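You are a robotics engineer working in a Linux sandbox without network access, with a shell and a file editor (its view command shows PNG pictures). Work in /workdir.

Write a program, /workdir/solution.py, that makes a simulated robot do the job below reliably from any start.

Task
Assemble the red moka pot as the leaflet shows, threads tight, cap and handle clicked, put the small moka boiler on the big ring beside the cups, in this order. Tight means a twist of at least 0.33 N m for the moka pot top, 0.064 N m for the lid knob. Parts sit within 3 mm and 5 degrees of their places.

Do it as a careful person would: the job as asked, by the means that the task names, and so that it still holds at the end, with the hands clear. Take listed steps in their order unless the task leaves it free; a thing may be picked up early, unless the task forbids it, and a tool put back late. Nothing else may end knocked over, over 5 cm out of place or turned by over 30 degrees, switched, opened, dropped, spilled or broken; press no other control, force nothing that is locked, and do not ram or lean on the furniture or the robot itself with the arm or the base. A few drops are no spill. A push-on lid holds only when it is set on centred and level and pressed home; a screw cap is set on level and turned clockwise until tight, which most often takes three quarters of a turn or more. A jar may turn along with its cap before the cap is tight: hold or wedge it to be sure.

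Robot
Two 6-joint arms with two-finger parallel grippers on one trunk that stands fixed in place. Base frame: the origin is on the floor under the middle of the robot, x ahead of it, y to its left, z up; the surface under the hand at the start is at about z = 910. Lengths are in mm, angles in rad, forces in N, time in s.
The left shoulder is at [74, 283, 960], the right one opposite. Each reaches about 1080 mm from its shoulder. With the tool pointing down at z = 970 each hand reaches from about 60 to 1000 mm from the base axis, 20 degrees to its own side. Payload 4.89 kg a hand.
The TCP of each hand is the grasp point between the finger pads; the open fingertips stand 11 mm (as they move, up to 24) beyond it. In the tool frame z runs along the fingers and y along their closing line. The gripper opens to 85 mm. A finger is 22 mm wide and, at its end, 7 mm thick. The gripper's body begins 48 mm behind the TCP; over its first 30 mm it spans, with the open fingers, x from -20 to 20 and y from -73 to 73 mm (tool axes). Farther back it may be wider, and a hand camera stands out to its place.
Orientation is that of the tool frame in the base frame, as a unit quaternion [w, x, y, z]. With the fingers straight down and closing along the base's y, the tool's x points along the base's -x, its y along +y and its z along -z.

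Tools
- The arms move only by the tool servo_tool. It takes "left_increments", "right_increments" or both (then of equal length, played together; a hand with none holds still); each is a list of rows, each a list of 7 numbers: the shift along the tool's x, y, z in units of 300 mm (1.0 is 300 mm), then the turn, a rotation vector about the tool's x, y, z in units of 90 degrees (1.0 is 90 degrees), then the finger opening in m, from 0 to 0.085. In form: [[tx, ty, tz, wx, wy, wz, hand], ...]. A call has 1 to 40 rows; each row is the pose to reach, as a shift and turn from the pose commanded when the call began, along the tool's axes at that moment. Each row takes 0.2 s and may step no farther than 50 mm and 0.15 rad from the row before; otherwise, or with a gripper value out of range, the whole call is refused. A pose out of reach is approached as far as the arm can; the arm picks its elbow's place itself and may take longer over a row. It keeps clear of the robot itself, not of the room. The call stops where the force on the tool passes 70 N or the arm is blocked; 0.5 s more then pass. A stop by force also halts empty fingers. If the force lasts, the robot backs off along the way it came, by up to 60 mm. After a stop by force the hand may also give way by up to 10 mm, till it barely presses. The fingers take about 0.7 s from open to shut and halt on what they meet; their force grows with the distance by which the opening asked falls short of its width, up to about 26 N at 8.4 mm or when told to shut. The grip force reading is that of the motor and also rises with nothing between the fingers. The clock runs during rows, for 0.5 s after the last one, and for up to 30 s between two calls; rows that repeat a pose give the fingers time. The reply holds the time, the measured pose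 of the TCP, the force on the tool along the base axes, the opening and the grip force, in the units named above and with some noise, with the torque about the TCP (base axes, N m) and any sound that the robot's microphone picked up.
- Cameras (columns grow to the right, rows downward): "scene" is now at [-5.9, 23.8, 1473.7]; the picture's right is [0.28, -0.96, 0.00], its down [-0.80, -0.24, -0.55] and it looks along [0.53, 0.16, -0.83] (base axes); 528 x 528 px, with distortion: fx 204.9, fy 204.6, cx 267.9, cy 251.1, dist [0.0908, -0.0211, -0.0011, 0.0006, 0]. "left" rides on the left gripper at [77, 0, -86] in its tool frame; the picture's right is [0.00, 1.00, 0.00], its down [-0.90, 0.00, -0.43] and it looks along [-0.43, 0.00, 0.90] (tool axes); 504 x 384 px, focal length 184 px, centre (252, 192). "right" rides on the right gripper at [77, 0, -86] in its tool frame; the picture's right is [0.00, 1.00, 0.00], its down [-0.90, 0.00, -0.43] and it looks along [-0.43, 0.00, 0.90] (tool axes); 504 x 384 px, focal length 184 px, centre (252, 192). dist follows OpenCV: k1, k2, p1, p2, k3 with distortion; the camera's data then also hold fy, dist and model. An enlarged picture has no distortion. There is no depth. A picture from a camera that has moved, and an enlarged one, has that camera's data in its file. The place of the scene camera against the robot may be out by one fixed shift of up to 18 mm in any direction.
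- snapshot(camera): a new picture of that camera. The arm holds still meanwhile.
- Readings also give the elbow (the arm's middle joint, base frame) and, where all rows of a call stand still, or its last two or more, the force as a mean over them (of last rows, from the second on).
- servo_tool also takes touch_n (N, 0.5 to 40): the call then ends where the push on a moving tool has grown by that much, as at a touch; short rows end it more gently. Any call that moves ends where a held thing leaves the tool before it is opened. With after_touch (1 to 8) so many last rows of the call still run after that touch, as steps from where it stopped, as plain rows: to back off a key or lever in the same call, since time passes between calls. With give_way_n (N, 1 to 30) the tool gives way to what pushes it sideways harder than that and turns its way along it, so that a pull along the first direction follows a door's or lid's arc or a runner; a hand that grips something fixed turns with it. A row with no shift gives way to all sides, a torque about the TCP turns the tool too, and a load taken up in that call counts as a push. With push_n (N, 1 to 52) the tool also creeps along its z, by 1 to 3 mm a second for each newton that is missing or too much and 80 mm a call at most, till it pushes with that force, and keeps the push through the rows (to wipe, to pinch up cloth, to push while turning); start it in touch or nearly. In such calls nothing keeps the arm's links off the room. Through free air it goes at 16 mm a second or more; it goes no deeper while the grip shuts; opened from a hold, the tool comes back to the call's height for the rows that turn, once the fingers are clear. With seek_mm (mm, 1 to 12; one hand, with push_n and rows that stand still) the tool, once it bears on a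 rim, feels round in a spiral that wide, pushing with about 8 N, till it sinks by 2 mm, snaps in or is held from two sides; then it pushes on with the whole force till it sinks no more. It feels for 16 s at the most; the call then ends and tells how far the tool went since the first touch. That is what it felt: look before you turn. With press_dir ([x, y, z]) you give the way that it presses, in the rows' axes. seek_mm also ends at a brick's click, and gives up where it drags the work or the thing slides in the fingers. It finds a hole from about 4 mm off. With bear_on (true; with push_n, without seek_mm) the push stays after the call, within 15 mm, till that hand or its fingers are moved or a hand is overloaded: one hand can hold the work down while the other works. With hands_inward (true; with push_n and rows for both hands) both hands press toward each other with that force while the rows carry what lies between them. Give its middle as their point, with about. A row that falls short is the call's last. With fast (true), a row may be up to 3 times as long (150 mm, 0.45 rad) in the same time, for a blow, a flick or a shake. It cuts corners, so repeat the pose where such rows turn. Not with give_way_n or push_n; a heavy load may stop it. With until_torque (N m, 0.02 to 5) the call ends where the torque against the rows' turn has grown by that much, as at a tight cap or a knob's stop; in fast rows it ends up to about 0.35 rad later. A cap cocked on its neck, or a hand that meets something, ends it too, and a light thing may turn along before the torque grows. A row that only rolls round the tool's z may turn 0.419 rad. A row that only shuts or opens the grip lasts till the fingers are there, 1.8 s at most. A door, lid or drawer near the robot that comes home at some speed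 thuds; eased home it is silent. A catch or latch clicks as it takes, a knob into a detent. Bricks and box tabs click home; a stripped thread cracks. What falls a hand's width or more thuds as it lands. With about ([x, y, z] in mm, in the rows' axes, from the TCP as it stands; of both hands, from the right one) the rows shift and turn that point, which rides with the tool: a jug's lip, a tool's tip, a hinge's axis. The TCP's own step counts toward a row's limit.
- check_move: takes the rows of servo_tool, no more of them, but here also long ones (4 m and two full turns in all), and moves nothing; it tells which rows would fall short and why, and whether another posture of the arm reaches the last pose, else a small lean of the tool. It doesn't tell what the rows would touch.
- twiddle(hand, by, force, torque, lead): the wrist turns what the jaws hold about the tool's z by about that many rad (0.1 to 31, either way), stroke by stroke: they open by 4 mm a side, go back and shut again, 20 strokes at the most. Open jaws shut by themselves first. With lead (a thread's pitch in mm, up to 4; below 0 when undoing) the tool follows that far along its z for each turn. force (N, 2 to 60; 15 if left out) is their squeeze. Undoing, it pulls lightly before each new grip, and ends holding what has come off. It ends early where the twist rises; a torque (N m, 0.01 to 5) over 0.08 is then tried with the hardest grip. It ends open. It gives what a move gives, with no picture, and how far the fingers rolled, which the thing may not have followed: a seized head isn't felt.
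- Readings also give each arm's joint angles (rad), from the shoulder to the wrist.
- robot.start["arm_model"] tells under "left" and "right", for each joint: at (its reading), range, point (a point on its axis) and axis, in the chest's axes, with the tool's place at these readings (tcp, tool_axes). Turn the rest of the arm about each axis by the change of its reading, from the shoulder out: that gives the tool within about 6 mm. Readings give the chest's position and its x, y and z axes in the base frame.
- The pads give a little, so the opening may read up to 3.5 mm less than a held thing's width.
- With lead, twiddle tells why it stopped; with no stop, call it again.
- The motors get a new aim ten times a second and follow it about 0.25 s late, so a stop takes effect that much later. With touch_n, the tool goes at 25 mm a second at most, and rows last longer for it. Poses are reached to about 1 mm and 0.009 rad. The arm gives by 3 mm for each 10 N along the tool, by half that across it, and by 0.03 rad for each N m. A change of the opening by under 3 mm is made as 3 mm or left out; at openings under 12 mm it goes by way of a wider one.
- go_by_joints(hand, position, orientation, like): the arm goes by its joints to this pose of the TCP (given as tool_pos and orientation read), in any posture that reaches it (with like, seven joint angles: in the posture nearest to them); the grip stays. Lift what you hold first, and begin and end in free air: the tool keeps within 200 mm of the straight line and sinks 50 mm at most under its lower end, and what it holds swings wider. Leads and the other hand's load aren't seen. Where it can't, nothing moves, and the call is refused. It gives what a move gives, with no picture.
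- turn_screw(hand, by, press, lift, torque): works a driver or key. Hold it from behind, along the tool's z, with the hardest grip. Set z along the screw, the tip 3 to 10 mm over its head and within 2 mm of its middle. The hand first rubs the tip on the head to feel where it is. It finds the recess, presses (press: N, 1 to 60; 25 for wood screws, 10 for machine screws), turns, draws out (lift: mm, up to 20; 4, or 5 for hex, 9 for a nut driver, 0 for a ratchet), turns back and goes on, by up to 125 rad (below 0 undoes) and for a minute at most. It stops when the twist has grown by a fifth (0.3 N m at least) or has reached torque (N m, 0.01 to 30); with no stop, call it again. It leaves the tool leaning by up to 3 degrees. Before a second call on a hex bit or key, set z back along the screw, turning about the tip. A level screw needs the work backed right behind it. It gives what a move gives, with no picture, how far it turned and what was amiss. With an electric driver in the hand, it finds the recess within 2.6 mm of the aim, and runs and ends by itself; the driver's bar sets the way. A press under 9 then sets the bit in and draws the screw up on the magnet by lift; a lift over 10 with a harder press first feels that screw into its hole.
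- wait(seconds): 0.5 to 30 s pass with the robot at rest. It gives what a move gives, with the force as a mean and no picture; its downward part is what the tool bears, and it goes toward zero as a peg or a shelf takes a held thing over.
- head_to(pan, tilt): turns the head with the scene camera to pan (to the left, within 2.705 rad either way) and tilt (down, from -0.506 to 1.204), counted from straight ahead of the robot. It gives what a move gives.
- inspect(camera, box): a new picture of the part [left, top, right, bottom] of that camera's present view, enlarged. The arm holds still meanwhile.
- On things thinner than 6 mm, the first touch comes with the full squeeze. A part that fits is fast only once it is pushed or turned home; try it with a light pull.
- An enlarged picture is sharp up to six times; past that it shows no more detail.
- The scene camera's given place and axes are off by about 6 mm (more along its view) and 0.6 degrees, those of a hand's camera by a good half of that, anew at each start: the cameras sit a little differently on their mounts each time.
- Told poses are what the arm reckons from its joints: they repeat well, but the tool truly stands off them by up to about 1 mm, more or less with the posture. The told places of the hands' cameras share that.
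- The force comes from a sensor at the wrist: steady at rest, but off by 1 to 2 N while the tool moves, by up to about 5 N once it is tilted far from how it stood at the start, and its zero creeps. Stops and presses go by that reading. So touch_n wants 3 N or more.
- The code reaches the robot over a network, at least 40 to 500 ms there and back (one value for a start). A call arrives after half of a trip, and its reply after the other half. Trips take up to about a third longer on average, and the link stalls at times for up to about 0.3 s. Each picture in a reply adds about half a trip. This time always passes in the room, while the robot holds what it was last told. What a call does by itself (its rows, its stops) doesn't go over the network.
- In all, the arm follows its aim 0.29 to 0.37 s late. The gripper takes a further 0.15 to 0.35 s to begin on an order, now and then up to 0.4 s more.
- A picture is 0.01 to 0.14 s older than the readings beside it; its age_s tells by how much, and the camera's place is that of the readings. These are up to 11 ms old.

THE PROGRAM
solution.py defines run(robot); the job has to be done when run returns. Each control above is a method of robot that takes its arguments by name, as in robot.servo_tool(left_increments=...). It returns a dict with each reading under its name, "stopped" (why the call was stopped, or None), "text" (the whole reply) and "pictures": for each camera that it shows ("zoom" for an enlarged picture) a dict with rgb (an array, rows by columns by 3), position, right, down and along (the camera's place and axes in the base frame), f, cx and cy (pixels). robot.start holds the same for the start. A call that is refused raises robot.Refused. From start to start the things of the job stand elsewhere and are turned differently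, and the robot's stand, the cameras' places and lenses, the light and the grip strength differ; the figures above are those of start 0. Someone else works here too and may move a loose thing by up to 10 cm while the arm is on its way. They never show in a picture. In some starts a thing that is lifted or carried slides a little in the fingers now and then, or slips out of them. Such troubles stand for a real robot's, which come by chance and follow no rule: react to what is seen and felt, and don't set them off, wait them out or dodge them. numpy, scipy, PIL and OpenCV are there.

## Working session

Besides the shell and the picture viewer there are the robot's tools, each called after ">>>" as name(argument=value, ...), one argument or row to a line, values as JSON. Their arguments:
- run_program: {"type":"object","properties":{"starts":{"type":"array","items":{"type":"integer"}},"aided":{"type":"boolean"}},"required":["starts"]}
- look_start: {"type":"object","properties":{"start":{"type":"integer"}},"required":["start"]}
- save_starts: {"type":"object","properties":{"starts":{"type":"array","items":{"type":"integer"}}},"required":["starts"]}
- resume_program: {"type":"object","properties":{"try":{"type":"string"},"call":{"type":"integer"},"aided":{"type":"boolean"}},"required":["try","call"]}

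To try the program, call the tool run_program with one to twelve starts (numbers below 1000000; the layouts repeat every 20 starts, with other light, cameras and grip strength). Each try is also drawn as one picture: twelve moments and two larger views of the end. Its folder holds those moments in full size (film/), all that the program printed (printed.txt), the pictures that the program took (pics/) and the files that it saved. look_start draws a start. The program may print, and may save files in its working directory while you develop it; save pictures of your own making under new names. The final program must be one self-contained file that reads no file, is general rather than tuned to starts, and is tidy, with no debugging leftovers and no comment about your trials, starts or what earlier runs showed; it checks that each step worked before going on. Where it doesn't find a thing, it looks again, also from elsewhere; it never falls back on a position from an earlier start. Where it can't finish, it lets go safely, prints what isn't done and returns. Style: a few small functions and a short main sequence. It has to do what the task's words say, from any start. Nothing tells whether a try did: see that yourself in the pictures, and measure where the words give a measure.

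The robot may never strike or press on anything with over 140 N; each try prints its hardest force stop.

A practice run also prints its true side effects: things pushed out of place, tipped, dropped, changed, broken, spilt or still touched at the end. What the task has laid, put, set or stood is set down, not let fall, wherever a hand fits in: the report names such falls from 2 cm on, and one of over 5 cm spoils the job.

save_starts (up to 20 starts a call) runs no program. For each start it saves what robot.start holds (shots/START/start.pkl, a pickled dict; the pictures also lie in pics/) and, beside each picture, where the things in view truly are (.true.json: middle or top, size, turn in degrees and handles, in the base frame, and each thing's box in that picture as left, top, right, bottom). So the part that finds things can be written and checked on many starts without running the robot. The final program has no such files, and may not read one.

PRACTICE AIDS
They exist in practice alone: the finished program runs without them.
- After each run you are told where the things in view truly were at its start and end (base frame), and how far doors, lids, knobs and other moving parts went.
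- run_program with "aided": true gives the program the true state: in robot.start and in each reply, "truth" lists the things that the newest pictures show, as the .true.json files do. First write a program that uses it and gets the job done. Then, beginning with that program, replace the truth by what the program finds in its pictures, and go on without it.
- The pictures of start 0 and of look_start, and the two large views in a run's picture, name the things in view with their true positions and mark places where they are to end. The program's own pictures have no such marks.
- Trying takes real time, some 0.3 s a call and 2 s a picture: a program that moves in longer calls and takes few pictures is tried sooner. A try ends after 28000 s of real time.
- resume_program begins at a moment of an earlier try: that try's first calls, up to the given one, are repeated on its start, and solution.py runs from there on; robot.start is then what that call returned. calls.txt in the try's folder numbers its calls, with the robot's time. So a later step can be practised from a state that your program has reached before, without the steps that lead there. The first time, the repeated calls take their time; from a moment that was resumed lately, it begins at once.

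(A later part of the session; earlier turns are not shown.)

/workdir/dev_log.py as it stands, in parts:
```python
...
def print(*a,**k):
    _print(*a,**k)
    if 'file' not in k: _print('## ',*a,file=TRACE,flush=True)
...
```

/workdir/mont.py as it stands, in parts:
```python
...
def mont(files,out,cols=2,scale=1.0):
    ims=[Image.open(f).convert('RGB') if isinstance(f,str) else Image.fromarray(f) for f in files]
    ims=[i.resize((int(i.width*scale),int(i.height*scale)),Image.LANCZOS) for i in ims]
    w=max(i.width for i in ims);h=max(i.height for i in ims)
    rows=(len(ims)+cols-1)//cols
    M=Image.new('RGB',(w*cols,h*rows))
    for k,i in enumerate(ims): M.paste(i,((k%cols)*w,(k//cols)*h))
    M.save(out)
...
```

>>> run_program(
  starts=[212,213,214,215,216,217,218,219,220,222,224,229],
)

```text
start 212: the program ran to its end; ended at 1069 s after 592 calls; force stops 0; side effects: none; picture: runs/059_start212/film.png
truly, at the start (base frame, mm): small moka boiler middle [486.0, 51.0, 939.0], turned 29.0 degrees; moka pot funnel middle [504.0, 486.0, 936.0], turned -43.0 degrees; sieve insert middle [526.0, 330.0, 926.0], turned -123.0 degrees; coffee pad middle [595.0, 248.0, 922.0], turned 76.0 degrees; rubber gasket middle [458.0, 333.0, 929.0], turned -99.0 degrees; filter disc middle [441.0, 235.0, 928.0], turned -99.0 degrees; moka pot lid middle [546.0, -195.0, 930.0], turned -23.0 degrees; moka pot top middle [548.0, -76.0, 958.0], turned -85.0 degrees; splash cap middle [569.0, 86.0, 918.0], turned 16.0 degrees; moka pot handle middle [437.0, -161.0, 926.0], turned -90.0 degrees; lid knob middle [622.0, -260.0, 920.0], turned -60.0 degrees; big ring beside the cups top [795.0, -245.0, 912.0], turned -90.0 degrees; long beech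 board middle [494.0, 277.0, 924.0], turned -99.0 degrees; short beech board middle [490.0, -175.0, 914.0], turned -90.0 degrees; saucer middle [730.0, 210.0, 918.0], turned -90.0 degrees; saucer middle [750.0, 350.0, 918.0], turned -90.0 degrees
truly, at the end (base frame, mm): small moka boiler middle [797.0, -246.0, 941.0], turned 69.0 degrees; moka pot funnel middle [795.0, -245.0, 946.0], turned -3.0 degrees; sieve insert middle [794.0, -245.0, 960.0], turned -111.0 degrees; coffee pad middle [794.0, -245.0, 961.0], turned 39.0 degrees; rubber gasket middle [795.0, -244.0, 972.0], turned -61.0 degrees; filter disc middle [795.0, -245.0, 974.0], turned -1.0 degrees; moka pot lid middle [795.0, -245.0, 1045.0], turned -98.0 degrees; moka pot top middle [791.0, -244.0, 999.0], turned 165.0 degrees; splash cap middle [795.0, -245.0, 1024.0], turned 150.0 degrees; moka pot handle middle [745.0, -232.0, 1004.0], turned 165.0 degrees; lid knob middle [795.0, -245.0, 1058.0], turned -106.0 degrees; big ring beside the cups top [795.0, -245.0, 912.0], turned -90.0 degrees; moka pot leaflet middle [506.0, -577.0, 1043.0], turned -100.0 degrees
truly, parts that move: oven mode dial turns from 0 (shut) to 270 (open) degrees: 0 at the start, 0 to 0 on the way, 0 at the end; swing-top jar lid turns from 0 (shut) to 192 (open) degrees: 192 at the start, 192 to 192 on the way, 192 at the end; espresso maker lid turns from 0 (shut) to 108 (open) degrees: -0 at the start, -0 to -0 on the way, -0 at the end; rear left ring knob turns from 0 (shut) to 285 (open) degrees: 0 at the start, 0 to 0 on the way, 0 at the end; kitchen scale tare button slides from 0 (shut) to 2 (open) mm: -0 at the start, -0 to -0 on the way, -0 at the end; top cutlery unit drawer slides from 0 (shut) to 475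 (open) mm: 0 at the start, 0 to 0 on the way, 0 at the end; pantry cupboard drawer slides from 0 (shut) to 475 (open) mm: 0 at the start, 0 to 0 on the way, 0 at the end
The moka pot is assembled and stands on the ring.

start 213: the program ran to its end; ended at 999 s after 603 calls; force stops 0; side effects: none; picture: runs/059_start213/film.png
truly, at the start (base frame, mm): small moka boiler middle [614.0, 118.0, 939.0], turned -31.0 degrees; moka pot funnel middle [693.0, 559.0, 936.0], turned 6.0 degrees; sieve insert middle [551.0, 249.0, 924.0], turned 154.0 degrees; coffee pad middle [633.0, 212.0, 916.0], turned -62.0 degrees; rubber gasket middle [543.0, 439.0, 929.0], turned -90.0 degrees; filter disc middle [542.0, 339.0, 928.0], turned -90.0 degrees; moka pot lid middle [488.0, -139.0, 928.0], turned 107.0 degrees; moka pot top middle [698.0, 5.0, 957.0], turned 80.0 degrees; splash cap middle [525.0, 112.0, 918.0], turned -109.0 degrees; moka pot handle middle [540.0, -62.0, 926.0], turned -88.0 degrees; lid knob middle [529.0, 155.0, 920.0], turned 87.0 degrees; big ring beside the cups top [895.0, -145.0, 912.0], turned -90.0 degrees; long beech board middle [587.0, 389.0, 924.0], turned -90.0 degrees; short beech board middle [593.0, -74.0, 914.0], turned -88.0 degrees; oven mode dial middle [475.0, -180.0, 802.0], turned to 0.0 degrees (shut 0.0, open 270.0); espresso cup middle [795.0, 130.0, 938.0], turned 150.0 degrees
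truly, at the end (base frame, mm): small moka boiler middle [892.0, -147.0, 941.0], turned -64.0 degrees; moka pot funnel middle [894.0, -147.0, 946.0], turned -58.0 degrees; sieve insert middle [894.0, -147.0, 960.0], turned 135.0 degrees; coffee pad middle [894.0, -147.0, 961.0], turned -24.0 degrees; rubber gasket middle [894.0, -147.0, 972.0], turned -121.0 degrees; filter disc middle [894.0, -146.0, 974.0], turned -81.0 degrees; moka pot lid middle [895.0, -146.0, 1045.0], turned 66.0 degrees; moka pot top middle [890.0, -146.0, 999.0], turned -180.0 degrees; splash cap middle [894.0, -146.0, 1022.0], turned -154.0 degrees; moka pot handle middle [842.0, -146.0, 1004.0], turned 180.0 degrees; lid knob middle [895.0, -146.0, 1058.0], turned -58.0 degrees; big ring beside the cups top [895.0, -145.0, 912.0], turned -90.0 degrees; moka pot leaflet middle [598.0, -461.0, 1043.0], turned -98.0 degrees
truly, parts that move: oven mode dial turns from 0 (shut) to 270 (open) degrees: 0 at the start, 0 to 0 on the way, 0 at the end; swing-top jar lid turns from 0 (shut) to 192 (open) degrees: 192 at the start, 192 to 192 on the way, 192 at the end; espresso maker lid turns from 0 (shut) to 108 (open) degrees: -0 at the start, -0 to -0 on the way, -0 at the end; kitchen scale tare button slides from 0 (shut) to 2 (open) mm: -0 at the start, -0 to -0 on the way, -0 at the end; top cutlery unit drawer slides from 0 (shut) to 475 (open) mm: 0 at the start, 0 to 0 on the way, 0 at the end; pantry cupboard drawer slides from 0 (shut) to 475 (open) mm: 0 at the start, 0 to 0 on the way, 0 at the end; oven temperature dial turns from 0 (shut) to 260 (open) degrees: 0 at the start, 0 to 0 on the way, 0 at the end
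The moka pot is assembled and stands on the ring.

start 214: the program ran to its end; ended at 1084 s after 618 calls; force stops 0; side effects: none; picture: runs/059_start214/film.png
truly, at the start (base frame, mm): small moka boiler middle [661.0, -44.0, 939.0], turned -133.0 degrees; moka pot funnel middle [725.0, 257.0, 936.0], turned 125.0 degrees; sieve insert middle [638.0, 376.0, 918.0], turned -163.0 degrees; coffee pad middle [616.0, -180.0, 924.0], turned -96.0 degrees; rubber gasket middle [543.0, 219.0, 929.0], turned -93.0 degrees; filter disc middle [538.0, 120.0, 928.0], turned -93.0 degrees; moka pot lid middle [690.0, -327.0, 930.0], turned -35.0 degrees; moka pot top middle [537.0, -81.0, 950.0], turned -37.0 degrees; splash cap middle [533.0, -188.0, 926.0], turned -55.0 degrees; moka pot handle middle [550.0, -262.0, 926.0], turned -91.0 degrees; lid knob middle [564.0, -381.0, 928.0], turned -169.0 degrees; big ring beside the cups top [895.0, -345.0, 912.0], turned -90.0 degrees; long beech board middle [586.0, 167.0, 924.0], turned -93.0 degrees; short beech board middle [602.0, -277.0, 914.0], turned -91.0 degrees; saucer middle [830.0, 110.0, 918.0], turned -90.0 degrees; saucer middle [850.0, 250.0, 918.0], turned -90.0 degrees
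truly, at the end (base frame, mm): small moka boiler middle [897.0, -344.0, 941.0], turned 175.0 degrees; moka pot funnel middle [896.0, -347.0, 946.0], turned 74.0 degrees; sieve insert middle [896.0, -347.0, 960.0], turned 143.0 degrees; coffee pad middle [895.0, -346.0, 961.0], turned -86.0 degrees; rubber gasket middle [896.0, -346.0, 972.0], turned -144.0 degrees; filter disc middle [896.0, -346.0, 974.0], turned -145.0 degrees; moka pot lid middle [897.0, -346.0, 1045.0], turned -136.0 degrees; moka pot top middle [898.0, -342.0, 999.0], turned 75.0 degrees; splash cap middle [897.0, -346.0, 1022.0], turned -116.0 degrees; moka pot handle middle [910.0, -296.0, 1004.0], turned 74.0 degrees; lid knob middle [897.0, -346.0, 1058.0], turned 14.0 degrees; big ring beside the cups top [895.0, -345.0, 912.0], turned -90.0 degrees; moka pot leaflet middle [602.0, -636.0, 1043.0], turned -99.0 degrees
truly, parts that move: top cutlery unit drawer slides from 0 (shut) to 475 (open) mm: 0 at the start, 0 to 0 on the way, 0 at the end; swing-top jar lid turns from 0 (shut) to 192 (open) degrees: 192 at the start, 192 to 192 on the way, 192 at the end; kitchen scale tare button slides from 0 (shut) to 2 (open) mm: -0 at the start, -0 to -0 on the way, -0 at the end; pantry cupboard drawer slides from 0 (shut) to 475 (open) mm: 0 at the start, 0 to 0 on the way, 0 at the end; oven mode dial turns from 0 (shut) to 270 (open) degrees: 0 at the start, 0 to 0 on the way, 0 at the end; espresso maker lid turns from 0 (shut) to 108 (open) degrees: -0 at the start, -0 to -0 on the way, -0 at the end
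The moka pot is assembled and stands on the ring.

start 215: the program ran to its end; ended at 1006 s after 610 calls; force stops 0; side effects: none; picture: runs/059_start215/film.png
truly, at the start (base frame, mm): small moka boiler middle [526.0, -82.0, 939.0], turned -79.0 degrees; moka pot funnel middle [559.0, 177.0, 936.0], turned -151.0 degrees; sieve insert middle [456.0, 295.0, 926.0], turned 84.0 degrees; coffee pad middle [325.0, 168.0, 921.0], turned -76.0 degrees; rubber gasket middle [390.0, 225.0, 929.0], turned -91.0 degrees; filter disc middle [388.0, 125.0, 928.0], turned -91.0 degrees; moka pot lid middle [400.0, -73.0, 922.0], turned 121.0 degrees; moka pot top middle [544.0, -296.0, 955.0], turned 92.0 degrees; splash cap middle [392.0, -201.0, 926.0], turned 50.0 degrees; moka pot handle middle [369.0, -260.0, 926.0], turned -87.0 degrees; lid knob middle [470.0, -263.0, 928.0], turned 98.0 degrees; big ring beside the cups top [745.0, -345.0, 912.0], turned -90.0 degrees; long beech board middle [434.0, 174.0, 924.0], turned -91.0 degrees; short beech board middle [422.0, -272.0, 914.0], turned -87.0 degrees; espresso cup middle [645.0, -70.0, 938.0], turned 150.0 degrees; saucer middle [680.0, 110.0, 918.0], turned -90.0 degrees
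truly, at the end (base frame, mm): small moka boiler middle [746.0, -343.0, 941.0], turned 157.0 degrees; moka pot funnel middle [745.0, -345.0, 946.0], turned 85.0 degrees; sieve insert middle [746.0, -345.0, 960.0], turned 34.0 degrees; coffee pad middle [747.0, -346.0, 961.0], turned 144.0 degrees; rubber gasket middle [745.0, -346.0, 972.0], turned 146.0 degrees; filter disc middle [746.0, -345.0, 974.0], turned -141.0 degrees; moka pot lid middle [745.0, -345.0, 1045.0], turned 141.0 degrees; moka pot top middle [741.0, -345.0, 999.0], turned 180.0 degrees; splash cap middle [745.0, -345.0, 1022.0], turned 5.0 degrees; moka pot handle middle [693.0, -345.0, 1004.0], turned 179.0 degrees; lid knob middle [745.0, -345.0, 1058.0], turned 101.0 degrees; big ring beside the cups top [745.0, -345.0, 912.0], turned -90.0 degrees; moka pot leaflet middle [455.0, -626.0, 1043.0], turned -100.0 degrees; espresso maker lid middle [910.0, -628.0, 1080.0], turned to -0.0 degrees (shut 0.0, open 108.0)
truly, parts that move: swing-top jar lid turns from 0 (shut) to 192 (open) degrees: 192 at the start, 192 to 192 on the way, 192 at the end; front left ring knob turns from 0 (shut) to 285 (open) degrees: 0 at the start, 0 to 0 on the way, 0 at the end; rear left ring knob turns from 0 (shut) to 285 (open) degrees: 0 at the start, 0 to 0 on the way, 0 at the end; espresso maker lid turns from 0 (shut) to 108 (open) degrees: -0 at the start, -0 to -0 on the way, -0 at the end; kitchen scale tare button slides from 0 (shut) to 2 (open) mm: -0 at the start, -0 to -0 on the way, -0 at the end; top cutlery unit drawer slides from 0 (shut) to 475 (open) mm: 0 at the start, 0 to 0 on the way, 0 at the end; pantry cupboard drawer slides from 0 (shut) to 475 (open) mm: 0 at the start, 0 to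 0 on the way, 0 at the end; oven mode dial turns from 0 (shut) to 270 (open) degrees: 0 at the start, 0 to 0 on the way, 0 at the end
The moka pot is assembled and stands on the ring.

start 216: the program ran to its end; ended at 1084 s after 614 calls; force stops 0; side effects: none; picture: runs/059_start216/film.png
truly, at the start (base frame, mm): small moka boiler middle [438.0, -10.0, 939.0], turned -90.0 degrees; moka pot funnel middle [469.0, 408.0, 936.0], turned 178.0 degrees; sieve insert middle [426.0, 68.0, 918.0], turned -102.0 degrees; coffee pad middle [327.0, 55.0, 916.0], turned 140.0 degrees; rubber gasket middle [349.0, 283.0, 929.0], turned -85.0 degrees; filter disc middle [358.0, 183.0, 928.0], turned -85.0 degrees; moka pot lid middle [434.0, -288.0, 930.0], turned -107.0 degrees; moka pot top middle [422.0, -107.0, 958.0], turned -112.0 degrees; splash cap middle [300.0, -36.0, 918.0], turned -34.0 degrees; moka pot handle middle [362.0, -217.0, 926.0], turned -85.0 degrees; lid knob middle [445.0, -212.0, 928.0], turned -156.0 degrees; big ring beside the cups top [695.0, -295.0, 912.0], turned -90.0 degrees; long beech board middle [399.0, 237.0, 924.0], turned -85.0 degrees; espresso cup middle [595.0, -20.0, 938.0], turned 150.0 degrees; saucer middle [630.0, 160.0, 918.0], turned -90.0 degrees; short beech board middle [416.0, -226.0, 914.0], turned -85.0 degrees
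truly, at the end (base frame, mm): small moka boiler middle [694.0, -295.0, 941.0], turned -35.0 degrees; moka pot funnel middle [695.0, -294.0, 946.0], turned -84.0 degrees; sieve insert middle [695.0, -294.0, 960.0], turned 24.0 degrees; coffee pad middle [695.0, -295.0, 961.0], turned 132.0 degrees; rubber gasket middle [695.0, -293.0, 972.0], turned -31.0 degrees; filter disc middle [696.0, -294.0, 974.0], turned -79.0 degrees; moka pot lid middle [694.0, -293.0, 1045.0], turned -74.0 degrees; moka pot top middle [691.0, -294.0, 999.0], turned -180.0 degrees; splash cap middle [695.0, -294.0, 1022.0], turned -79.0 degrees; moka pot handle middle [643.0, -294.0, 1004.0], turned 180.0 degrees; lid knob middle [694.0, -293.0, 1058.0], turned 89.0 degrees; big ring beside the cups top [695.0, -295.0, 912.0], turned -90.0 degrees; moka pot leaflet middle [406.0, -610.0, 1043.0], turned -96.0 degrees; espresso maker lid middle [860.0, -578.0, 1080.0], turned to -0.0 degrees (shut 0.0, open 108.0); kitchen scale tare button middle [614.0, 435.0, 929.0], slid to -0.0 (shut 0.0, open 2.0); espresso maker top middle [860.0, -579.0, 1024.0], turned -94.0 degrees
truly, parts that move: kitchen scale tare button slides from 0 (shut) to 2 (open) mm: -0 at the start, -0 to -0 on the way, -0 at the end; espresso maker lid turns from 0 (shut) to 108 (open) degrees: -0 at the start, -0 to -0 on the way, -0 at the end; front left ring knob turns from 0 (shut) to 285 (open) degrees: 0 at the start, 0 to 0 on the way, 0 at the end; swing-top jar lid turns from 0 (shut) to 192 (open) degrees: 192 at the start, 192 to 192 on the way, 192 at the end; rear left ring knob turns from 0 (shut) to 285 (open) degrees: 0 at the start, 0 to 0 on the way, 0 at the end; pantry cupboard drawer slides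 from 0 (shut) to 475 (open) mm: 0 at the start, 0 to 0 on the way, 0 at the end; top cutlery unit drawer slides from 0 (shut) to 475 (open) mm: 0 at the start, 0 to 0 on the way, 0 at the end; oven mode dial turns from 0 (shut) to 270 (open) degrees: 0 at the start, 0 to 0 on the way, 0 at the end
The moka pot is assembled and stands on the ring.

start 217: the program ran to its end; ended at 1070 s after 633 calls; force stops 0; side effects: none; picture: runs/059_start217/film.png
truly, at the start (base frame, mm): small moka boiler middle [659.0, 17.0, 939.0], turned 93.0 degrees; moka pot funnel middle [702.0, 436.0, 936.0], turned 17.0 degrees; sieve insert middle [529.0, 76.0, 923.0], turned 121.0 degrees; coffee pad middle [565.0, 341.0, 924.0], turned -39.0 degrees; rubber gasket middle [595.0, 269.0, 929.0], turned -93.0 degrees; filter disc middle [589.0, 170.0, 928.0], turned -93.0 degrees; moka pot lid middle [666.0, -200.0, 930.0], turned -177.0 degrees; moka pot top middle [554.0, -18.0, 950.0], turned 96.0 degrees; splash cap middle [481.0, -179.0, 918.0], turned 102.0 degrees; moka pot handle middle [537.0, -211.0, 926.0], turned -90.0 degrees; lid knob middle [722.0, -100.0, 920.0], turned -55.0 degrees; big ring beside the cups top [895.0, -295.0, 912.0], turned -90.0 degrees; long beech board middle [637.0, 217.0, 924.0], turned -93.0 degrees; short beech board middle [590.0, -225.0, 914.0], turned -90.0 degrees; saucer middle [830.0, 160.0, 918.0], turned -90.0 degrees; saucer middle [850.0, 300.0, 918.0], turned -90.0 degrees
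truly, at the end (base frame, mm): small moka boiler middle [894.0, -294.0, 941.0], turned -137.0 degrees; moka pot funnel middle [896.0, -295.0, 946.0], turned 131.0 degrees; sieve insert middle [897.0, -296.0, 960.0], turned -19.0 degrees; coffee pad middle [897.0, -295.0, 961.0], turned 136.0 degrees; rubber gasket middle [897.0, -295.0, 972.0], turned 35.0 degrees; filter disc middle [898.0, -296.0, 974.0], turned 4.0 degrees; moka pot lid middle [896.0, -295.0, 1045.0], turned 159.0 degrees; moka pot top middle [897.0, -292.0, 999.0], turned 75.0 degrees; splash cap middle [896.0, -296.0, 1022.0], turned -48.0 degrees; moka pot handle middle [910.0, -246.0, 1004.0], turned 74.0 degrees; lid knob middle [896.0, -295.0, 1058.0], turned 176.0 degrees; big ring beside the cups top [895.0, -295.0, 912.0], turned -90.0 degrees; moka pot leaflet middle [604.0, -583.0, 1043.0], turned -100.0 degrees
truly, parts that move: oven mode dial turns from 0 (shut) to 270 (open) degrees: 0 at the start, 0 to 0 on the way, 0 at the end; top cutlery unit drawer slides from 0 (shut) to 475 (open) mm: 0 at the start, 0 to 0 on the way, 0 at the end; swing-top jar lid turns from 0 (shut) to 192 (open) degrees: 192 at the start, 192 to 192 on the way, 192 at the end; kitchen scale tare button slides from 0 (shut) to 2 (open) mm: -0 at the start, -0 to -0 on the way, -0 at the end; pantry cupboard drawer slides from 0 (shut) to 475 (open) mm: 0 at the start, 0 to 0 on the way, 0 at the end; oven temperature dial turns from 0 (shut) to 260 (open) degrees: 0 at the start, 0 to 0 on the way, 0 at the end; espresso maker lid turns from 0 (shut) to 108 (open) degrees: -0 at the start, -0 to -0 on the way, -0 at the end
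Trouble: the handle is not where it was seen
The moka pot is assembled and stands on the ring.

start 218: the program ran to its end; ended at 1199 s after 691 calls; force stops 0; side effects: none; picture: runs/059_start218/film.png
truly, at the start (base frame, mm): small moka boiler middle [628.0, 105.0, 939.0], turned -31.0 degrees; moka pot funnel middle [670.0, 209.0, 936.0], turned 101.0 degrees; sieve insert middle [479.0, 434.0, 926.0], turned -92.0 degrees; coffee pad middle [465.0, 166.0, 921.0], turned -173.0 degrees; rubber gasket middle [467.0, 359.0, 929.0], turned -90.0 degrees; filter disc middle [466.0, 259.0, 928.0], turned -90.0 degrees; moka pot lid middle [640.0, -186.0, 929.0], turned -70.0 degrees; moka pot top middle [464.0, 74.0, 950.0], turned -32.0 degrees; splash cap middle [459.0, -59.0, 926.0], turned 158.0 degrees; moka pot handle middle [487.0, -111.0, 926.0], turned -90.0 degrees; lid knob middle [557.0, -227.0, 928.0], turned -45.0 degrees; big ring beside the cups top [845.0, -195.0, 912.0], turned -90.0 degrees; short beech board middle [540.0, -125.0, 914.0], turned -90.0 degrees; moka pot leaflet middle [556.0, -497.0, 1043.0], turned -96.0 degrees; long beech board middle [512.0, 309.0, 924.0], turned -90.0 degrees; oven mode dial middle [425.0, -230.0, 802.0], turned to 0.0 degrees (shut 0.0, open 270.0)
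truly, at the end (base frame, mm): small moka boiler middle [847.0, -198.0, 941.0], turned 14.0 degrees; moka pot funnel middle [846.0, -195.0, 946.0], turned -159.0 degrees; sieve insert middle [846.0, -195.0, 960.0], turned 37.0 degrees; coffee pad middle [846.0, -195.0, 961.0], turned -60.0 degrees; rubber gasket middle [847.0, -195.0, 972.0], turned -55.0 degrees; filter disc middle [847.0, -195.0, 974.0], turned -9.0 degrees; moka pot lid middle [847.0, -195.0, 1045.0], turned -121.0 degrees; moka pot top middle [843.0, -195.0, 999.0], turned 179.0 degrees; splash cap middle [847.0, -195.0, 1022.0], turned 68.0 degrees; moka pot handle middle [794.0, -195.0, 1004.0], turned 179.0 degrees; lid knob middle [847.0, -195.0, 1058.0], turned -8.0 degrees; big ring beside the cups top [845.0, -195.0, 912.0], turned -90.0 degrees; moka pot leaflet middle [556.0, -497.0, 1043.0], turned -96.0 degrees
truly, parts that move: oven mode dial turns from 0 (shut) to 270 (open) degrees: 0 at the start, 0 to 0 on the way, 0 at the end; swing-top jar lid turns from 0 (shut) to 192 (open) degrees: 192 at the start, 192 to 192 on the way, 192 at the end; kitchen scale tare button slides from 0 (shut) to 2 (open) mm: -0 at the start, -0 to -0 on the way, -0 at the end; top cutlery unit drawer slides from 0 (shut) to 475 (open) mm: 0 at the start, 0 to 0 on the way, 0 at the end; pantry cupboard drawer slides from 0 (shut) to 475 (open) mm: 0 at the start, 0 to 0 on the way, 0 at the end; oven temperature dial turns from 0 (shut) to 260 (open) degrees: 0 at the start, 0 to 0 on the way, 0 at the end; front left ring knob turns from 0 (shut) to 285 (open) degrees: 0 at the start, 0 to 0 on the way, 0 at the end
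Trouble: the funnel does not meet its seat
Trouble: the boiler is not where it was seen
The moka pot is assembled and stands on the ring.

start 219: the program ran to its end; ended at 1024 s after 602 calls; force stops 0; side effects: none; picture: runs/059_start219/film.png
truly, at the start (base frame, mm): small moka boiler middle [519.0, 34.0, 939.0], turned -167.0 degrees; moka pot funnel middle [517.0, 413.0, 936.0], turned 42.0 degrees; sieve insert middle [391.0, 98.0, 926.0], turned 104.0 degrees; coffee pad middle [571.0, 182.0, 916.0], turned 38.0 degrees; rubber gasket middle [395.0, 275.0, 929.0], turned -90.0 degrees; filter disc middle [395.0, 175.0, 928.0], turned -90.0 degrees; moka pot lid middle [575.0, -298.0, 924.0], turned 67.0 degrees; moka pot top middle [377.0, -29.0, 950.0], turned -93.0 degrees; splash cap middle [354.0, -111.0, 926.0], turned 87.0 degrees; moka pot handle middle [374.0, -204.0, 926.0], turned -84.0 degrees; lid knob middle [474.0, -56.0, 920.0], turned -29.0 degrees; big ring beside the cups top [745.0, -295.0, 912.0], turned -90.0 degrees; long beech board middle [440.0, 225.0, 924.0], turned -90.0 degrees; short beech board middle [428.0, -212.0, 914.0], turned -84.0 degrees; saucer middle [680.0, 160.0, 918.0], turned -90.0 degrees; espresso cup middle [645.0, -20.0, 938.0], turned 150.0 degrees
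truly, at the end (base frame, mm): small moka boiler middle [745.0, -296.0, 941.0], turned -22.0 degrees; moka pot funnel middle [746.0, -294.0, 946.0], turned -174.0 degrees; sieve insert middle [746.0, -294.0, 960.0], turned 175.0 degrees; coffee pad middle [746.0, -294.0, 961.0], turned 179.0 degrees; rubber gasket middle [746.0, -293.0, 972.0], turned 53.0 degrees; filter disc middle [747.0, -293.0, 974.0], turned 98.0 degrees; moka pot lid middle [745.0, -294.0, 1045.0], turned 12.0 degrees; moka pot top middle [742.0, -294.0, 999.0], turned 180.0 degrees; splash cap middle [746.0, -294.0, 1022.0], turned 13.0 degrees; moka pot handle middle [693.0, -294.0, 1004.0], turned 180.0 degrees; lid knob middle [745.0, -294.0, 1058.0], turned -176.0 degrees; big ring beside the cups top [745.0, -295.0, 912.0], turned -90.0 degrees; moka pot leaflet middle [449.0, -585.0, 1043.0], turned -98.0 degrees
truly, parts that move: espresso maker lid turns from 0 (shut) to 108 (open) degrees: -0 at the start, -0 to -0 on the way, -0 at the end; swing-top jar lid turns from 0 (shut) to 192 (open) degrees: 192 at the start, 192 to 192 on the way, 192 at the end; rear left ring knob turns from 0 (shut) to 285 (open) degrees: 0 at the start, 0 to 0 on the way, 0 at the end; front left ring knob turns from 0 (shut) to 285 (open) degrees: 0 at the start, 0 to 0 on the way, 0 at the end; kitchen scale tare button slides from 0 (shut) to 2 (open) mm: -0 at the start, -0 to -0 on the way, -0 at the end; pantry cupboard drawer slides from 0 (shut) to 475 (open) mm: 0 at the start, 0 to 0 on the way, 0 at the end; top cutlery unit drawer slides from 0 (shut) to 475 (open) mm: 0 at the start, 0 to 0 on the way, 0 at the end; oven mode dial turns from 0 (shut) to 270 (open) degrees: 0 at the start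, 0 to 0 on the way, 0 at the end
The moka pot is assembled and stands on the ring.

start 220: the program ran to its end; ended at 1169 s after 684 calls; force stops 0; side effects: none; picture: runs/059_start220/film.png
truly, at the start (base frame, mm): small moka boiler middle [510.0, 81.0, 939.0], turned -110.0 degrees; moka pot funnel middle [510.0, 247.0, 944.0], turned -165.0 degrees; sieve insert middle [381.0, 521.0, 918.0], turned 60.0 degrees; coffee pad middle [558.0, 404.0, 921.0], turned -91.0 degrees; rubber gasket middle [406.0, 381.0, 929.0], turned -90.0 degrees; filter disc middle [406.0, 281.0, 928.0], turned -90.0 degrees; moka pot lid middle [520.0, -54.0, 930.0], turned -67.0 degrees; moka pot top middle [371.0, 111.0, 950.0], turned -161.0 degrees; splash cap middle [378.0, -41.0, 926.0], turned 20.0 degrees; moka pot handle middle [406.0, -89.0, 926.0], turned -86.0 degrees; lid knob middle [458.0, -157.0, 928.0], turned -13.0 degrees; big ring beside the cups top [745.0, -195.0, 912.0], turned -90.0 degrees; short beech board middle [459.0, -99.0, 914.0], turned -86.0 degrees; long beech board middle [451.0, 331.0, 924.0], turned -90.0 degrees; saucer middle [680.0, 260.0, 918.0], turned -90.0 degrees; espresso cup middle [645.0, 80.0, 938.0], turned 150.0 degrees
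truly, at the end (base frame, mm): small moka boiler middle [743.0, -194.0, 941.0], turned -101.0 degrees; moka pot funnel middle [746.0, -194.0, 946.0], turned -158.0 degrees; sieve insert middle [746.0, -194.0, 960.0], turned 131.0 degrees; coffee pad middle [746.0, -194.0, 961.0], turned -125.0 degrees; rubber gasket middle [747.0, -195.0, 972.0], turned -81.0 degrees; filter disc middle [746.0, -195.0, 974.0], turned -25.0 degrees; moka pot lid middle [745.0, -194.0, 1045.0], turned 69.0 degrees; moka pot top middle [741.0, -194.0, 999.0], turned 180.0 degrees; splash cap middle [746.0, -194.0, 1022.0], turned -26.0 degrees; moka pot handle middle [693.0, -194.0, 1004.0], turned 179.0 degrees; lid knob middle [745.0, -194.0, 1058.0], turned -27.0 degrees; big ring beside the cups top [745.0, -195.0, 912.0], turned -90.0 degrees; moka pot leaflet middle [441.0, -502.0, 1043.0], turned -98.0 degrees; kitchen scale tare button middle [664.0, 535.0, 929.0], slid to -0.0 (shut 0.0, open 2.0); long beech board middle [451.0, 331.0, 924.0], turned -90.0 degrees
truly, parts that move: kitchen scale tare button slides from 0 (shut) to 2 (open) mm: -0 at the start, -0 to -0 on the way, -0 at the end; espresso maker lid turns from 0 (shut) to 108 (open) degrees: -0 at the start, -0 to -0 on the way, -0 at the end; swing-top jar lid turns from 0 (shut) to 192 (open) degrees: 192 at the start, 192 to 192 on the way, 192 at the end; rear left ring knob turns from 0 (shut) to 285 (open) degrees: 0 at the start, 0 to 0 on the way, 0 at the end; top cutlery unit drawer slides from 0 (shut) to 475 (open) mm: 0 at the start, 0 to 0 on the way, 0 at the end; pantry cupboard drawer slides from 0 (shut) to 475 (open) mm: 0 at the start, 0 to 0 on the way, 0 at the end; oven mode dial turns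 from 0 (shut) to 270 (open) degrees: 0 at the start, 0 to 0 on the way, 0 at the end
Trouble: the thing has slipped out of the fingers
Trouble: the coffee pad is not where it was seen
Trouble: the thing has slipped out of the fingers
The moka pot is assembled and stands on the ring.

start 222: the program ran to its end; ended at 1046 s after 603 calls; force stops 0; side effects: none; picture: runs/059_start222/film.png
truly, at the start (base frame, mm): small moka boiler middle [513.0, 126.0, 939.0], turned -82.0 degrees; moka pot funnel middle [435.0, 513.0, 936.0], turned -70.0 degrees; sieve insert middle [575.0, 263.0, 918.0], turned -94.0 degrees; coffee pad middle [388.0, 40.0, 916.0], turned 127.0 degrees; rubber gasket middle [390.0, 406.0, 929.0], turned -94.0 degrees; filter disc middle [383.0, 306.0, 928.0], turned -94.0 degrees; moka pot lid middle [333.0, -205.0, 928.0], turned 177.0 degrees; moka pot top middle [547.0, -39.0, 955.0], turned -3.0 degrees; splash cap middle [351.0, -36.0, 926.0], turned 104.0 degrees; moka pot handle middle [387.0, -111.0, 926.0], turned -90.0 degrees; lid knob middle [569.0, -132.0, 920.0], turned -120.0 degrees; big ring beside the cups top [745.0, -195.0, 912.0], turned -90.0 degrees; short beech board middle [440.0, -125.0, 914.0], turned -90.0 degrees; long beech board middle [431.0, 353.0, 924.0], turned -94.0 degrees; saucer middle [680.0, 260.0, 918.0], turned -90.0 degrees; espresso cup middle [645.0, 80.0, 938.0], turned 150.0 degrees
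truly, at the end (base frame, mm): small moka boiler middle [743.0, -197.0, 941.0], turned -57.0 degrees; moka pot funnel middle [744.0, -196.0, 946.0], turned 30.0 degrees; sieve insert middle [744.0, -196.0, 960.0], turned -54.0 degrees; coffee pad middle [743.0, -196.0, 961.0], turned 149.0 degrees; rubber gasket middle [744.0, -195.0, 972.0], turned -71.0 degrees; filter disc middle [744.0, -195.0, 974.0], turned -72.0 degrees; moka pot lid middle [744.0, -195.0, 1045.0], turned 151.0 degrees; moka pot top middle [740.0, -195.0, 999.0], turned -180.0 degrees; splash cap middle [744.0, -195.0, 1022.0], turned 164.0 degrees; moka pot handle middle [692.0, -195.0, 1004.0], turned 180.0 degrees; lid knob middle [744.0, -195.0, 1058.0], turned 141.0 degrees; big ring beside the cups top [745.0, -195.0, 912.0], turned -90.0 degrees; moka pot leaflet middle [447.0, -516.0, 1043.0], turned -100.0 degrees; long beech board middle [431.0, 353.0, 924.0], turned -94.0 degrees; kitchen scale tare button middle [664.0, 535.0, 929.0], slid to -0.0 (shut 0.0, open 2.0)
truly, parts that move: kitchen scale tare button slides from 0 (shut) to 2 (open) mm: -0 at the start, -0 to -0 on the way, -0 at the end; espresso maker lid turns from 0 (shut) to 108 (open) degrees: -0 at the start, -0 to -0 on the way, -0 at the end; swing-top jar lid turns from 0 (shut) to 192 (open) degrees: 192 at the start, 192 to 192 on the way, 192 at the end; timer dial turns from 0 (shut) to 300 (open) degrees: 0 at the start, 0 to 0 on the way, 0 at the end; pantry cupboard drawer slides from 0 (shut) to 475 (open) mm: 0 at the start, 0 to 0 on the way, 0 at the end; top cutlery unit drawer slides from 0 (shut) to 475 (open) mm: 0 at the start, 0 to 0 on the way, 0 at the end; oven mode dial turns from 0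 (shut) to 270 (open) degrees: 0 at the start, 0 to 0 on the way, 0 at the end
The moka pot is assembled and stands on the ring.

start 224: the program ran to its end; ended at 1135 s after 681 calls; force stops 0; side effects: none; picture: runs/059_start224/film.png
truly, at the start (base frame, mm): small moka boiler middle [472.0, 23.0, 939.0], turned -25.0 degrees; moka pot funnel middle [578.0, 391.0, 927.0], turned 104.0 degrees; sieve insert middle [360.0, 8.0, 918.0], turned 163.0 degrees; coffee pad middle [555.0, 271.0, 924.0], turned 51.0 degrees; rubber gasket middle [427.0, 286.0, 929.0], turned -85.0 degrees; filter disc middle [435.0, 187.0, 928.0], turned -85.0 degrees; moka pot lid middle [587.0, -249.0, 924.0], turned 155.0 degrees; moka pot top middle [485.0, -86.0, 955.0], turned -169.0 degrees; splash cap middle [323.0, -109.0, 920.0], turned -82.0 degrees; moka pot handle middle [383.0, -201.0, 926.0], turned -92.0 degrees; lid knob middle [376.0, -64.0, 920.0], turned -12.0 degrees; big ring beside the cups top [745.0, -295.0, 912.0], turned -90.0 degrees; long beech board middle [476.0, 240.0, 924.0], turned -85.0 degrees; saucer middle [680.0, 160.0, 918.0], turned -90.0 degrees; saucer middle [700.0, 300.0, 918.0], turned -90.0 degrees; short beech board middle [435.0, -217.0, 914.0], turned -92.0 degrees
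truly, at the end (base frame, mm): small moka boiler middle [745.0, -293.0, 941.0], turned -150.0 degrees; moka pot funnel middle [746.0, -295.0, 946.0], turned -69.0 degrees; sieve insert middle [746.0, -295.0, 960.0], turned 66.0 degrees; coffee pad middle [745.0, -295.0, 961.0], turned -92.0 degrees; rubber gasket middle [746.0, -296.0, 972.0], turned 150.0 degrees; filter disc middle [746.0, -296.0, 974.0], turned -152.0 degrees; moka pot lid middle [745.0, -295.0, 1045.0], turned 62.0 degrees; moka pot top middle [742.0, -295.0, 999.0], turned 180.0 degrees; splash cap middle [746.0, -295.0, 1022.0], turned 87.0 degrees; moka pot handle middle [694.0, -295.0, 1004.0], turned 180.0 degrees; lid knob middle [745.0, -295.0, 1058.0], turned -150.0 degrees; big ring beside the cups top [745.0, -295.0, 912.0], turned -90.0 degrees; moka pot leaflet middle [445.0, -589.0, 1043.0], turned -98.0 degrees
truly, parts that move: espresso maker lid turns from 0 (shut) to 108 (open) degrees: -0 at the start, -0 to -0 on the way, -0 at the end; swing-top jar lid turns from 0 (shut) to 192 (open) degrees: 192 at the start, 192 to 192 on the way, 192 at the end; rear left ring knob turns from 0 (shut) to 285 (open) degrees: 0 at the start, 0 to 0 on the way, 0 at the end; front left ring knob turns from 0 (shut) to 285 (open) degrees: 0 at the start, 0 to 0 on the way, 0 at the end; kitchen scale tare button slides from 0 (shut) to 2 (open) mm: -0 at the start, -0 to -0 on the way, -0 at the end; pantry cupboard drawer slides from 0 (shut) to 475 (open) mm: 0 at the start, 0 to 0 on the way, 0 at the end; oven mode dial turns from 0 (shut) to 270 (open) degrees: 0 at the start, 0 to 0 on the way, 0 at the end; top cutlery unit drawer slides from 0 (shut) to 475 (open) mm: 0 at the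 start, 0 to 0 on the way, 0 at the end
Trouble: the cap has to be taken anew
The moka pot is assembled and stands on the ring.

start 229: the program ran to its end; ended at 1055 s after 636 calls; force stops 0; side effects: none; picture: runs/059_start229/film.png
truly, at the start (base frame, mm): small moka boiler middle [606.0, 157.0, 939.0], turned -89.0 degrees; moka pot funnel middle [669.0, 511.0, 936.0], turned -82.0 degrees; sieve insert middle [638.0, 352.0, 926.0], turned 17.0 degrees; coffee pad middle [494.0, 201.0, 916.0], turned -83.0 degrees; rubber gasket middle [495.0, 425.0, 929.0], turned -90.0 degrees; filter disc middle [495.0, 325.0, 928.0], turned -90.0 degrees; moka pot lid middle [489.0, 124.0, 922.0], turned 91.0 degrees; moka pot top middle [673.0, 26.0, 956.0], turned 169.0 degrees; splash cap middle [464.0, 59.0, 918.0], turned -99.0 degrees; moka pot handle middle [506.0, -64.0, 926.0], turned -91.0 degrees; lid knob middle [571.0, 77.0, 920.0], turned 88.0 degrees; big ring beside the cups top [845.0, -145.0, 912.0], turned -90.0 degrees; kitchen scale tare button middle [764.0, 585.0, 929.0], slid to -0.0 (shut 0.0, open 2.0); long beech board middle [540.0, 375.0, 924.0], turned -90.0 degrees; saucer middle [800.0, 450.0, 918.0], turned -90.0 degrees; kitchen scale middle [850.0, 640.0, 919.0], turned -90.0 degrees
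truly, at the end (base frame, mm): small moka boiler middle [846.0, -144.0, 941.0], turned 116.0 degrees; moka pot funnel middle [844.0, -145.0, 946.0], turned 19.0 degrees; sieve insert middle [844.0, -145.0, 960.0], turned -156.0 degrees; coffee pad middle [844.0, -145.0, 961.0], turned 58.0 degrees; rubber gasket middle [844.0, -145.0, 972.0], turned 109.0 degrees; filter disc middle [844.0, -145.0, 974.0], turned 158.0 degrees; moka pot lid middle [844.0, -145.0, 1045.0], turned -23.0 degrees; moka pot top middle [840.0, -145.0, 999.0], turned -180.0 degrees; moka pot handle middle [792.0, -145.0, 1004.0], turned -180.0 degrees; lid knob middle [844.0, -145.0, 1058.0], turned -10.0 degrees; big ring beside the cups top [845.0, -145.0, 912.0], turned -90.0 degrees; moka pot leaflet middle [558.0, -454.0, 1043.0], turned -98.0 degrees; long beech board middle [540.0, 375.0, 924.0], turned -90.0 degrees
truly, parts that move: kitchen scale tare button slides from 0 (shut) to 2 (open) mm: -0 at the start, -0 to -0 on the way, -0 at the end; oven mode dial turns from 0 (shut) to 270 (open) degrees: 0 at the start, 0 to 0 on the way, 0 at the end; espresso maker lid turns from 0 (shut) to 108 (open) degrees: -0 at the start, -0 to -0 on the way, -0 at the end; swing-top jar lid turns from 0 (shut) to 192 (open) degrees: 192 at the start, 192 to 192 on the way, 192 at the end; top cutlery unit drawer slides from 0 (shut) to 475 (open) mm: 0 at the start, 0 to 0 on the way, 0 at the end; pantry cupboard drawer slides from 0 (shut) to 475 (open) mm: 0 at the start, 0 to 0 on the way, 0 at the end
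Trouble: the fingers do not close on the thing as they should
Trouble: the funnel is not where it was seen
The moka pot is assembled and stands on the ring.
```

View /workdir/runs/059_start229/film.png

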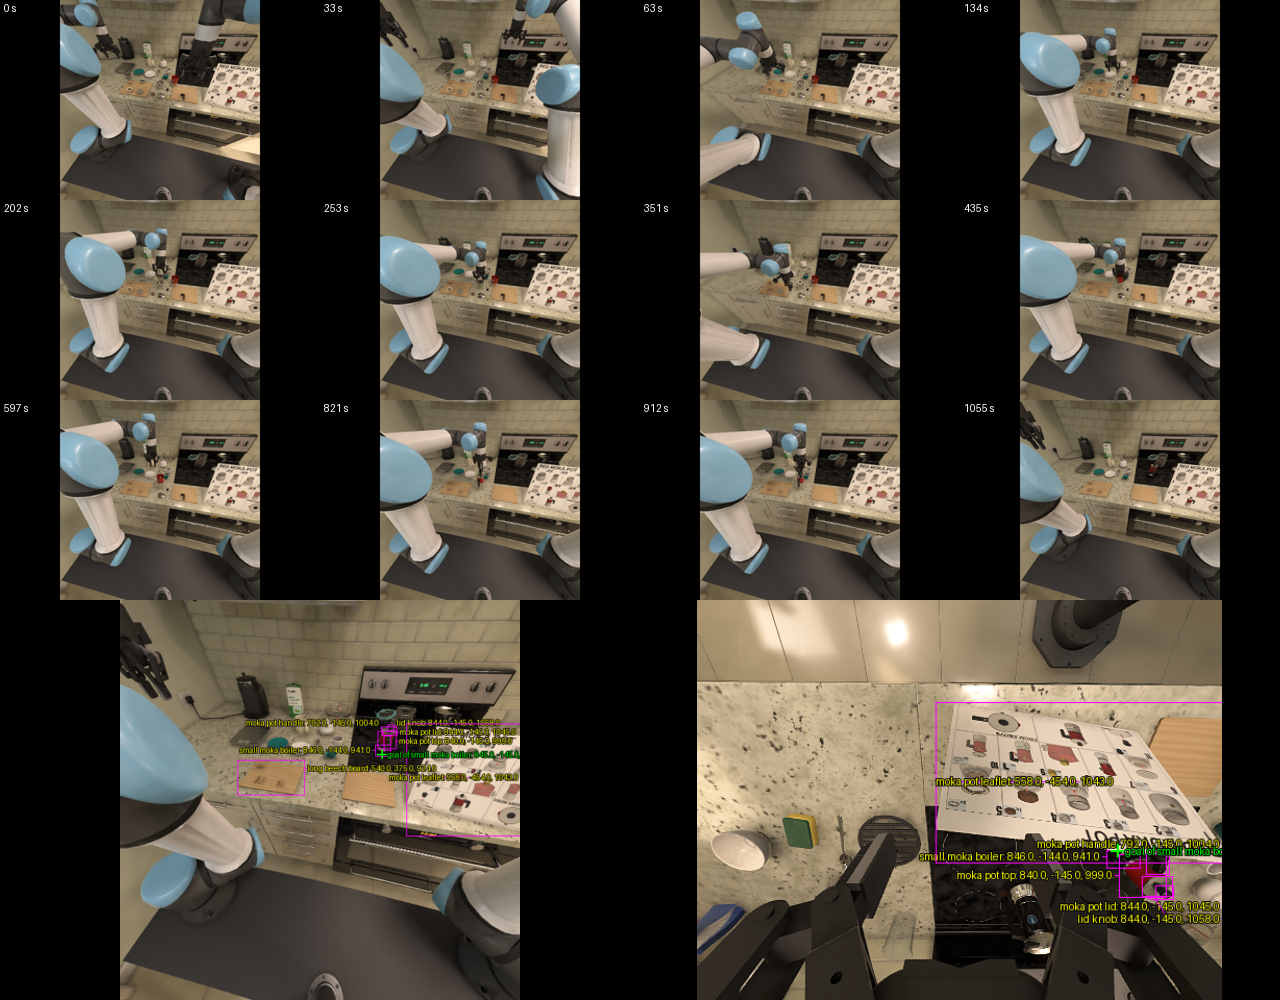

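```bash
cd /workdir; for s in 229 212; do echo == $s; ls runs/059_start$s | head; grep -n -i "snap\|click\|thud\|crack\|heard" runs/059_start$s/calls.txt | cut -c1-260; done; head -5 runs/059_start229/calls.txt | cut -c1-300; cat plain.py; cat mont.py
```

```text
== 229
calls.txt
film
film.png
pics
printed.txt
solution.py
== 212
calls.txt
film
film.png
pics
printed.txt
solution.py
1 1.5 s servo_tool
2 2.9 s servo_tool
3 5.0 s servo_tool
4 8.0 s servo_tool
5 8.1 s inspect
from off import *
import os
class Run:
    def __init__(s,run):
        s.d='/workdir/runs/'+run+'/pics/'; s.ns=sorted(int(f.split('/')[-1].split('_')[0]) for f in glob.glob(s.d+'*_zoom.png'))
        c='/workdir/runs/'+run+'/cal.pkl'
        if not os.path.exists(c):
            pickle.dump({k:(calibrate(p),counter_colour(p)) for k,p in (('r',[s.pic(n) for n in s.ns[:12]]),('l',[s.pic(n) for n in s.ns[12:24]]))},open(c,'wb'))
        s.cal=pickle.load(open(c,'rb'))
    def pic(s,n):
        j=json.load(open(s.d+'%03d_zoom.json'%n)); j={k:np.array(v) if isinstance(v,list) else v for k,v in j.items()}
        j['rgb']=np.array(Image.open(s.d+'%03d_zoom.png'%n).convert('RGB')); return j
    def view(s,n,side,opening):
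        p=s.pic(n); R=Rotation.from_matrix(np.c_[p['right'],p['down'],p['along']]).as_matrix()
        tool=Pose(p['position'],R)@CAMERA.inverse()
        return View(p,*s.cal[side],(tool,opening))
def show(q): return f"{q.p.round(1)} tilt {math.degrees(q.tilt):.1f} yaw {math.degrees(math.atan2(q.R[1,0],q.R[0,0])):.1f}"
import sys
from PIL import Image
def mont(files,out,cols=2,scale=1.0):
    ims=[Image.open(f).convert('RGB') if isinstance(f,str) else Image.fromarray(f) for f in files]
    ims=[i.resize((int(i.width*scale),int(i.height*scale)),Image.LANCZOS) for i in ims]
    w=max(i.width for i in ims);h=max(i.height for i in ims)
    rows=(len(ims)+cols-1)//cols
    M=Image.new('RGB',(w*cols,h*rows))
    for k,i in enumerate(ims): M.paste(i,((k%cols)*w,(k//cols)*h))
    M.save(out)
if __name__=='__main__':
    mont(sys.argv[4:],sys.argv[1],int(sys.argv[2]),float(sys.argv[3]))
```

```bash
cd /workdir; ls runs/059_start229/pics | grep -c zoom.png; python3 - <<'E'
import glob
from mont import mont
fs=sorted(glob.glob('runs/059_start229/pics/*_zoom.png'),key=lambda f:int(f.split('/')[-1].split('_')[0]))
print(len(fs))
sel=fs[-60:]
import cv2,numpy as np
from PIL import Image
ims=[]
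for f in sel:
    a=np.array(Image.open(f).convert('RGB').resize((210,160))); cv2.putText(a,f.split('/')[-1][:3],(3,16),0,.55,(255,255,0),2); ims.append(a)
mont(ims,'pics/m229.png',8,1.0)
E
```

```text
151
151
```

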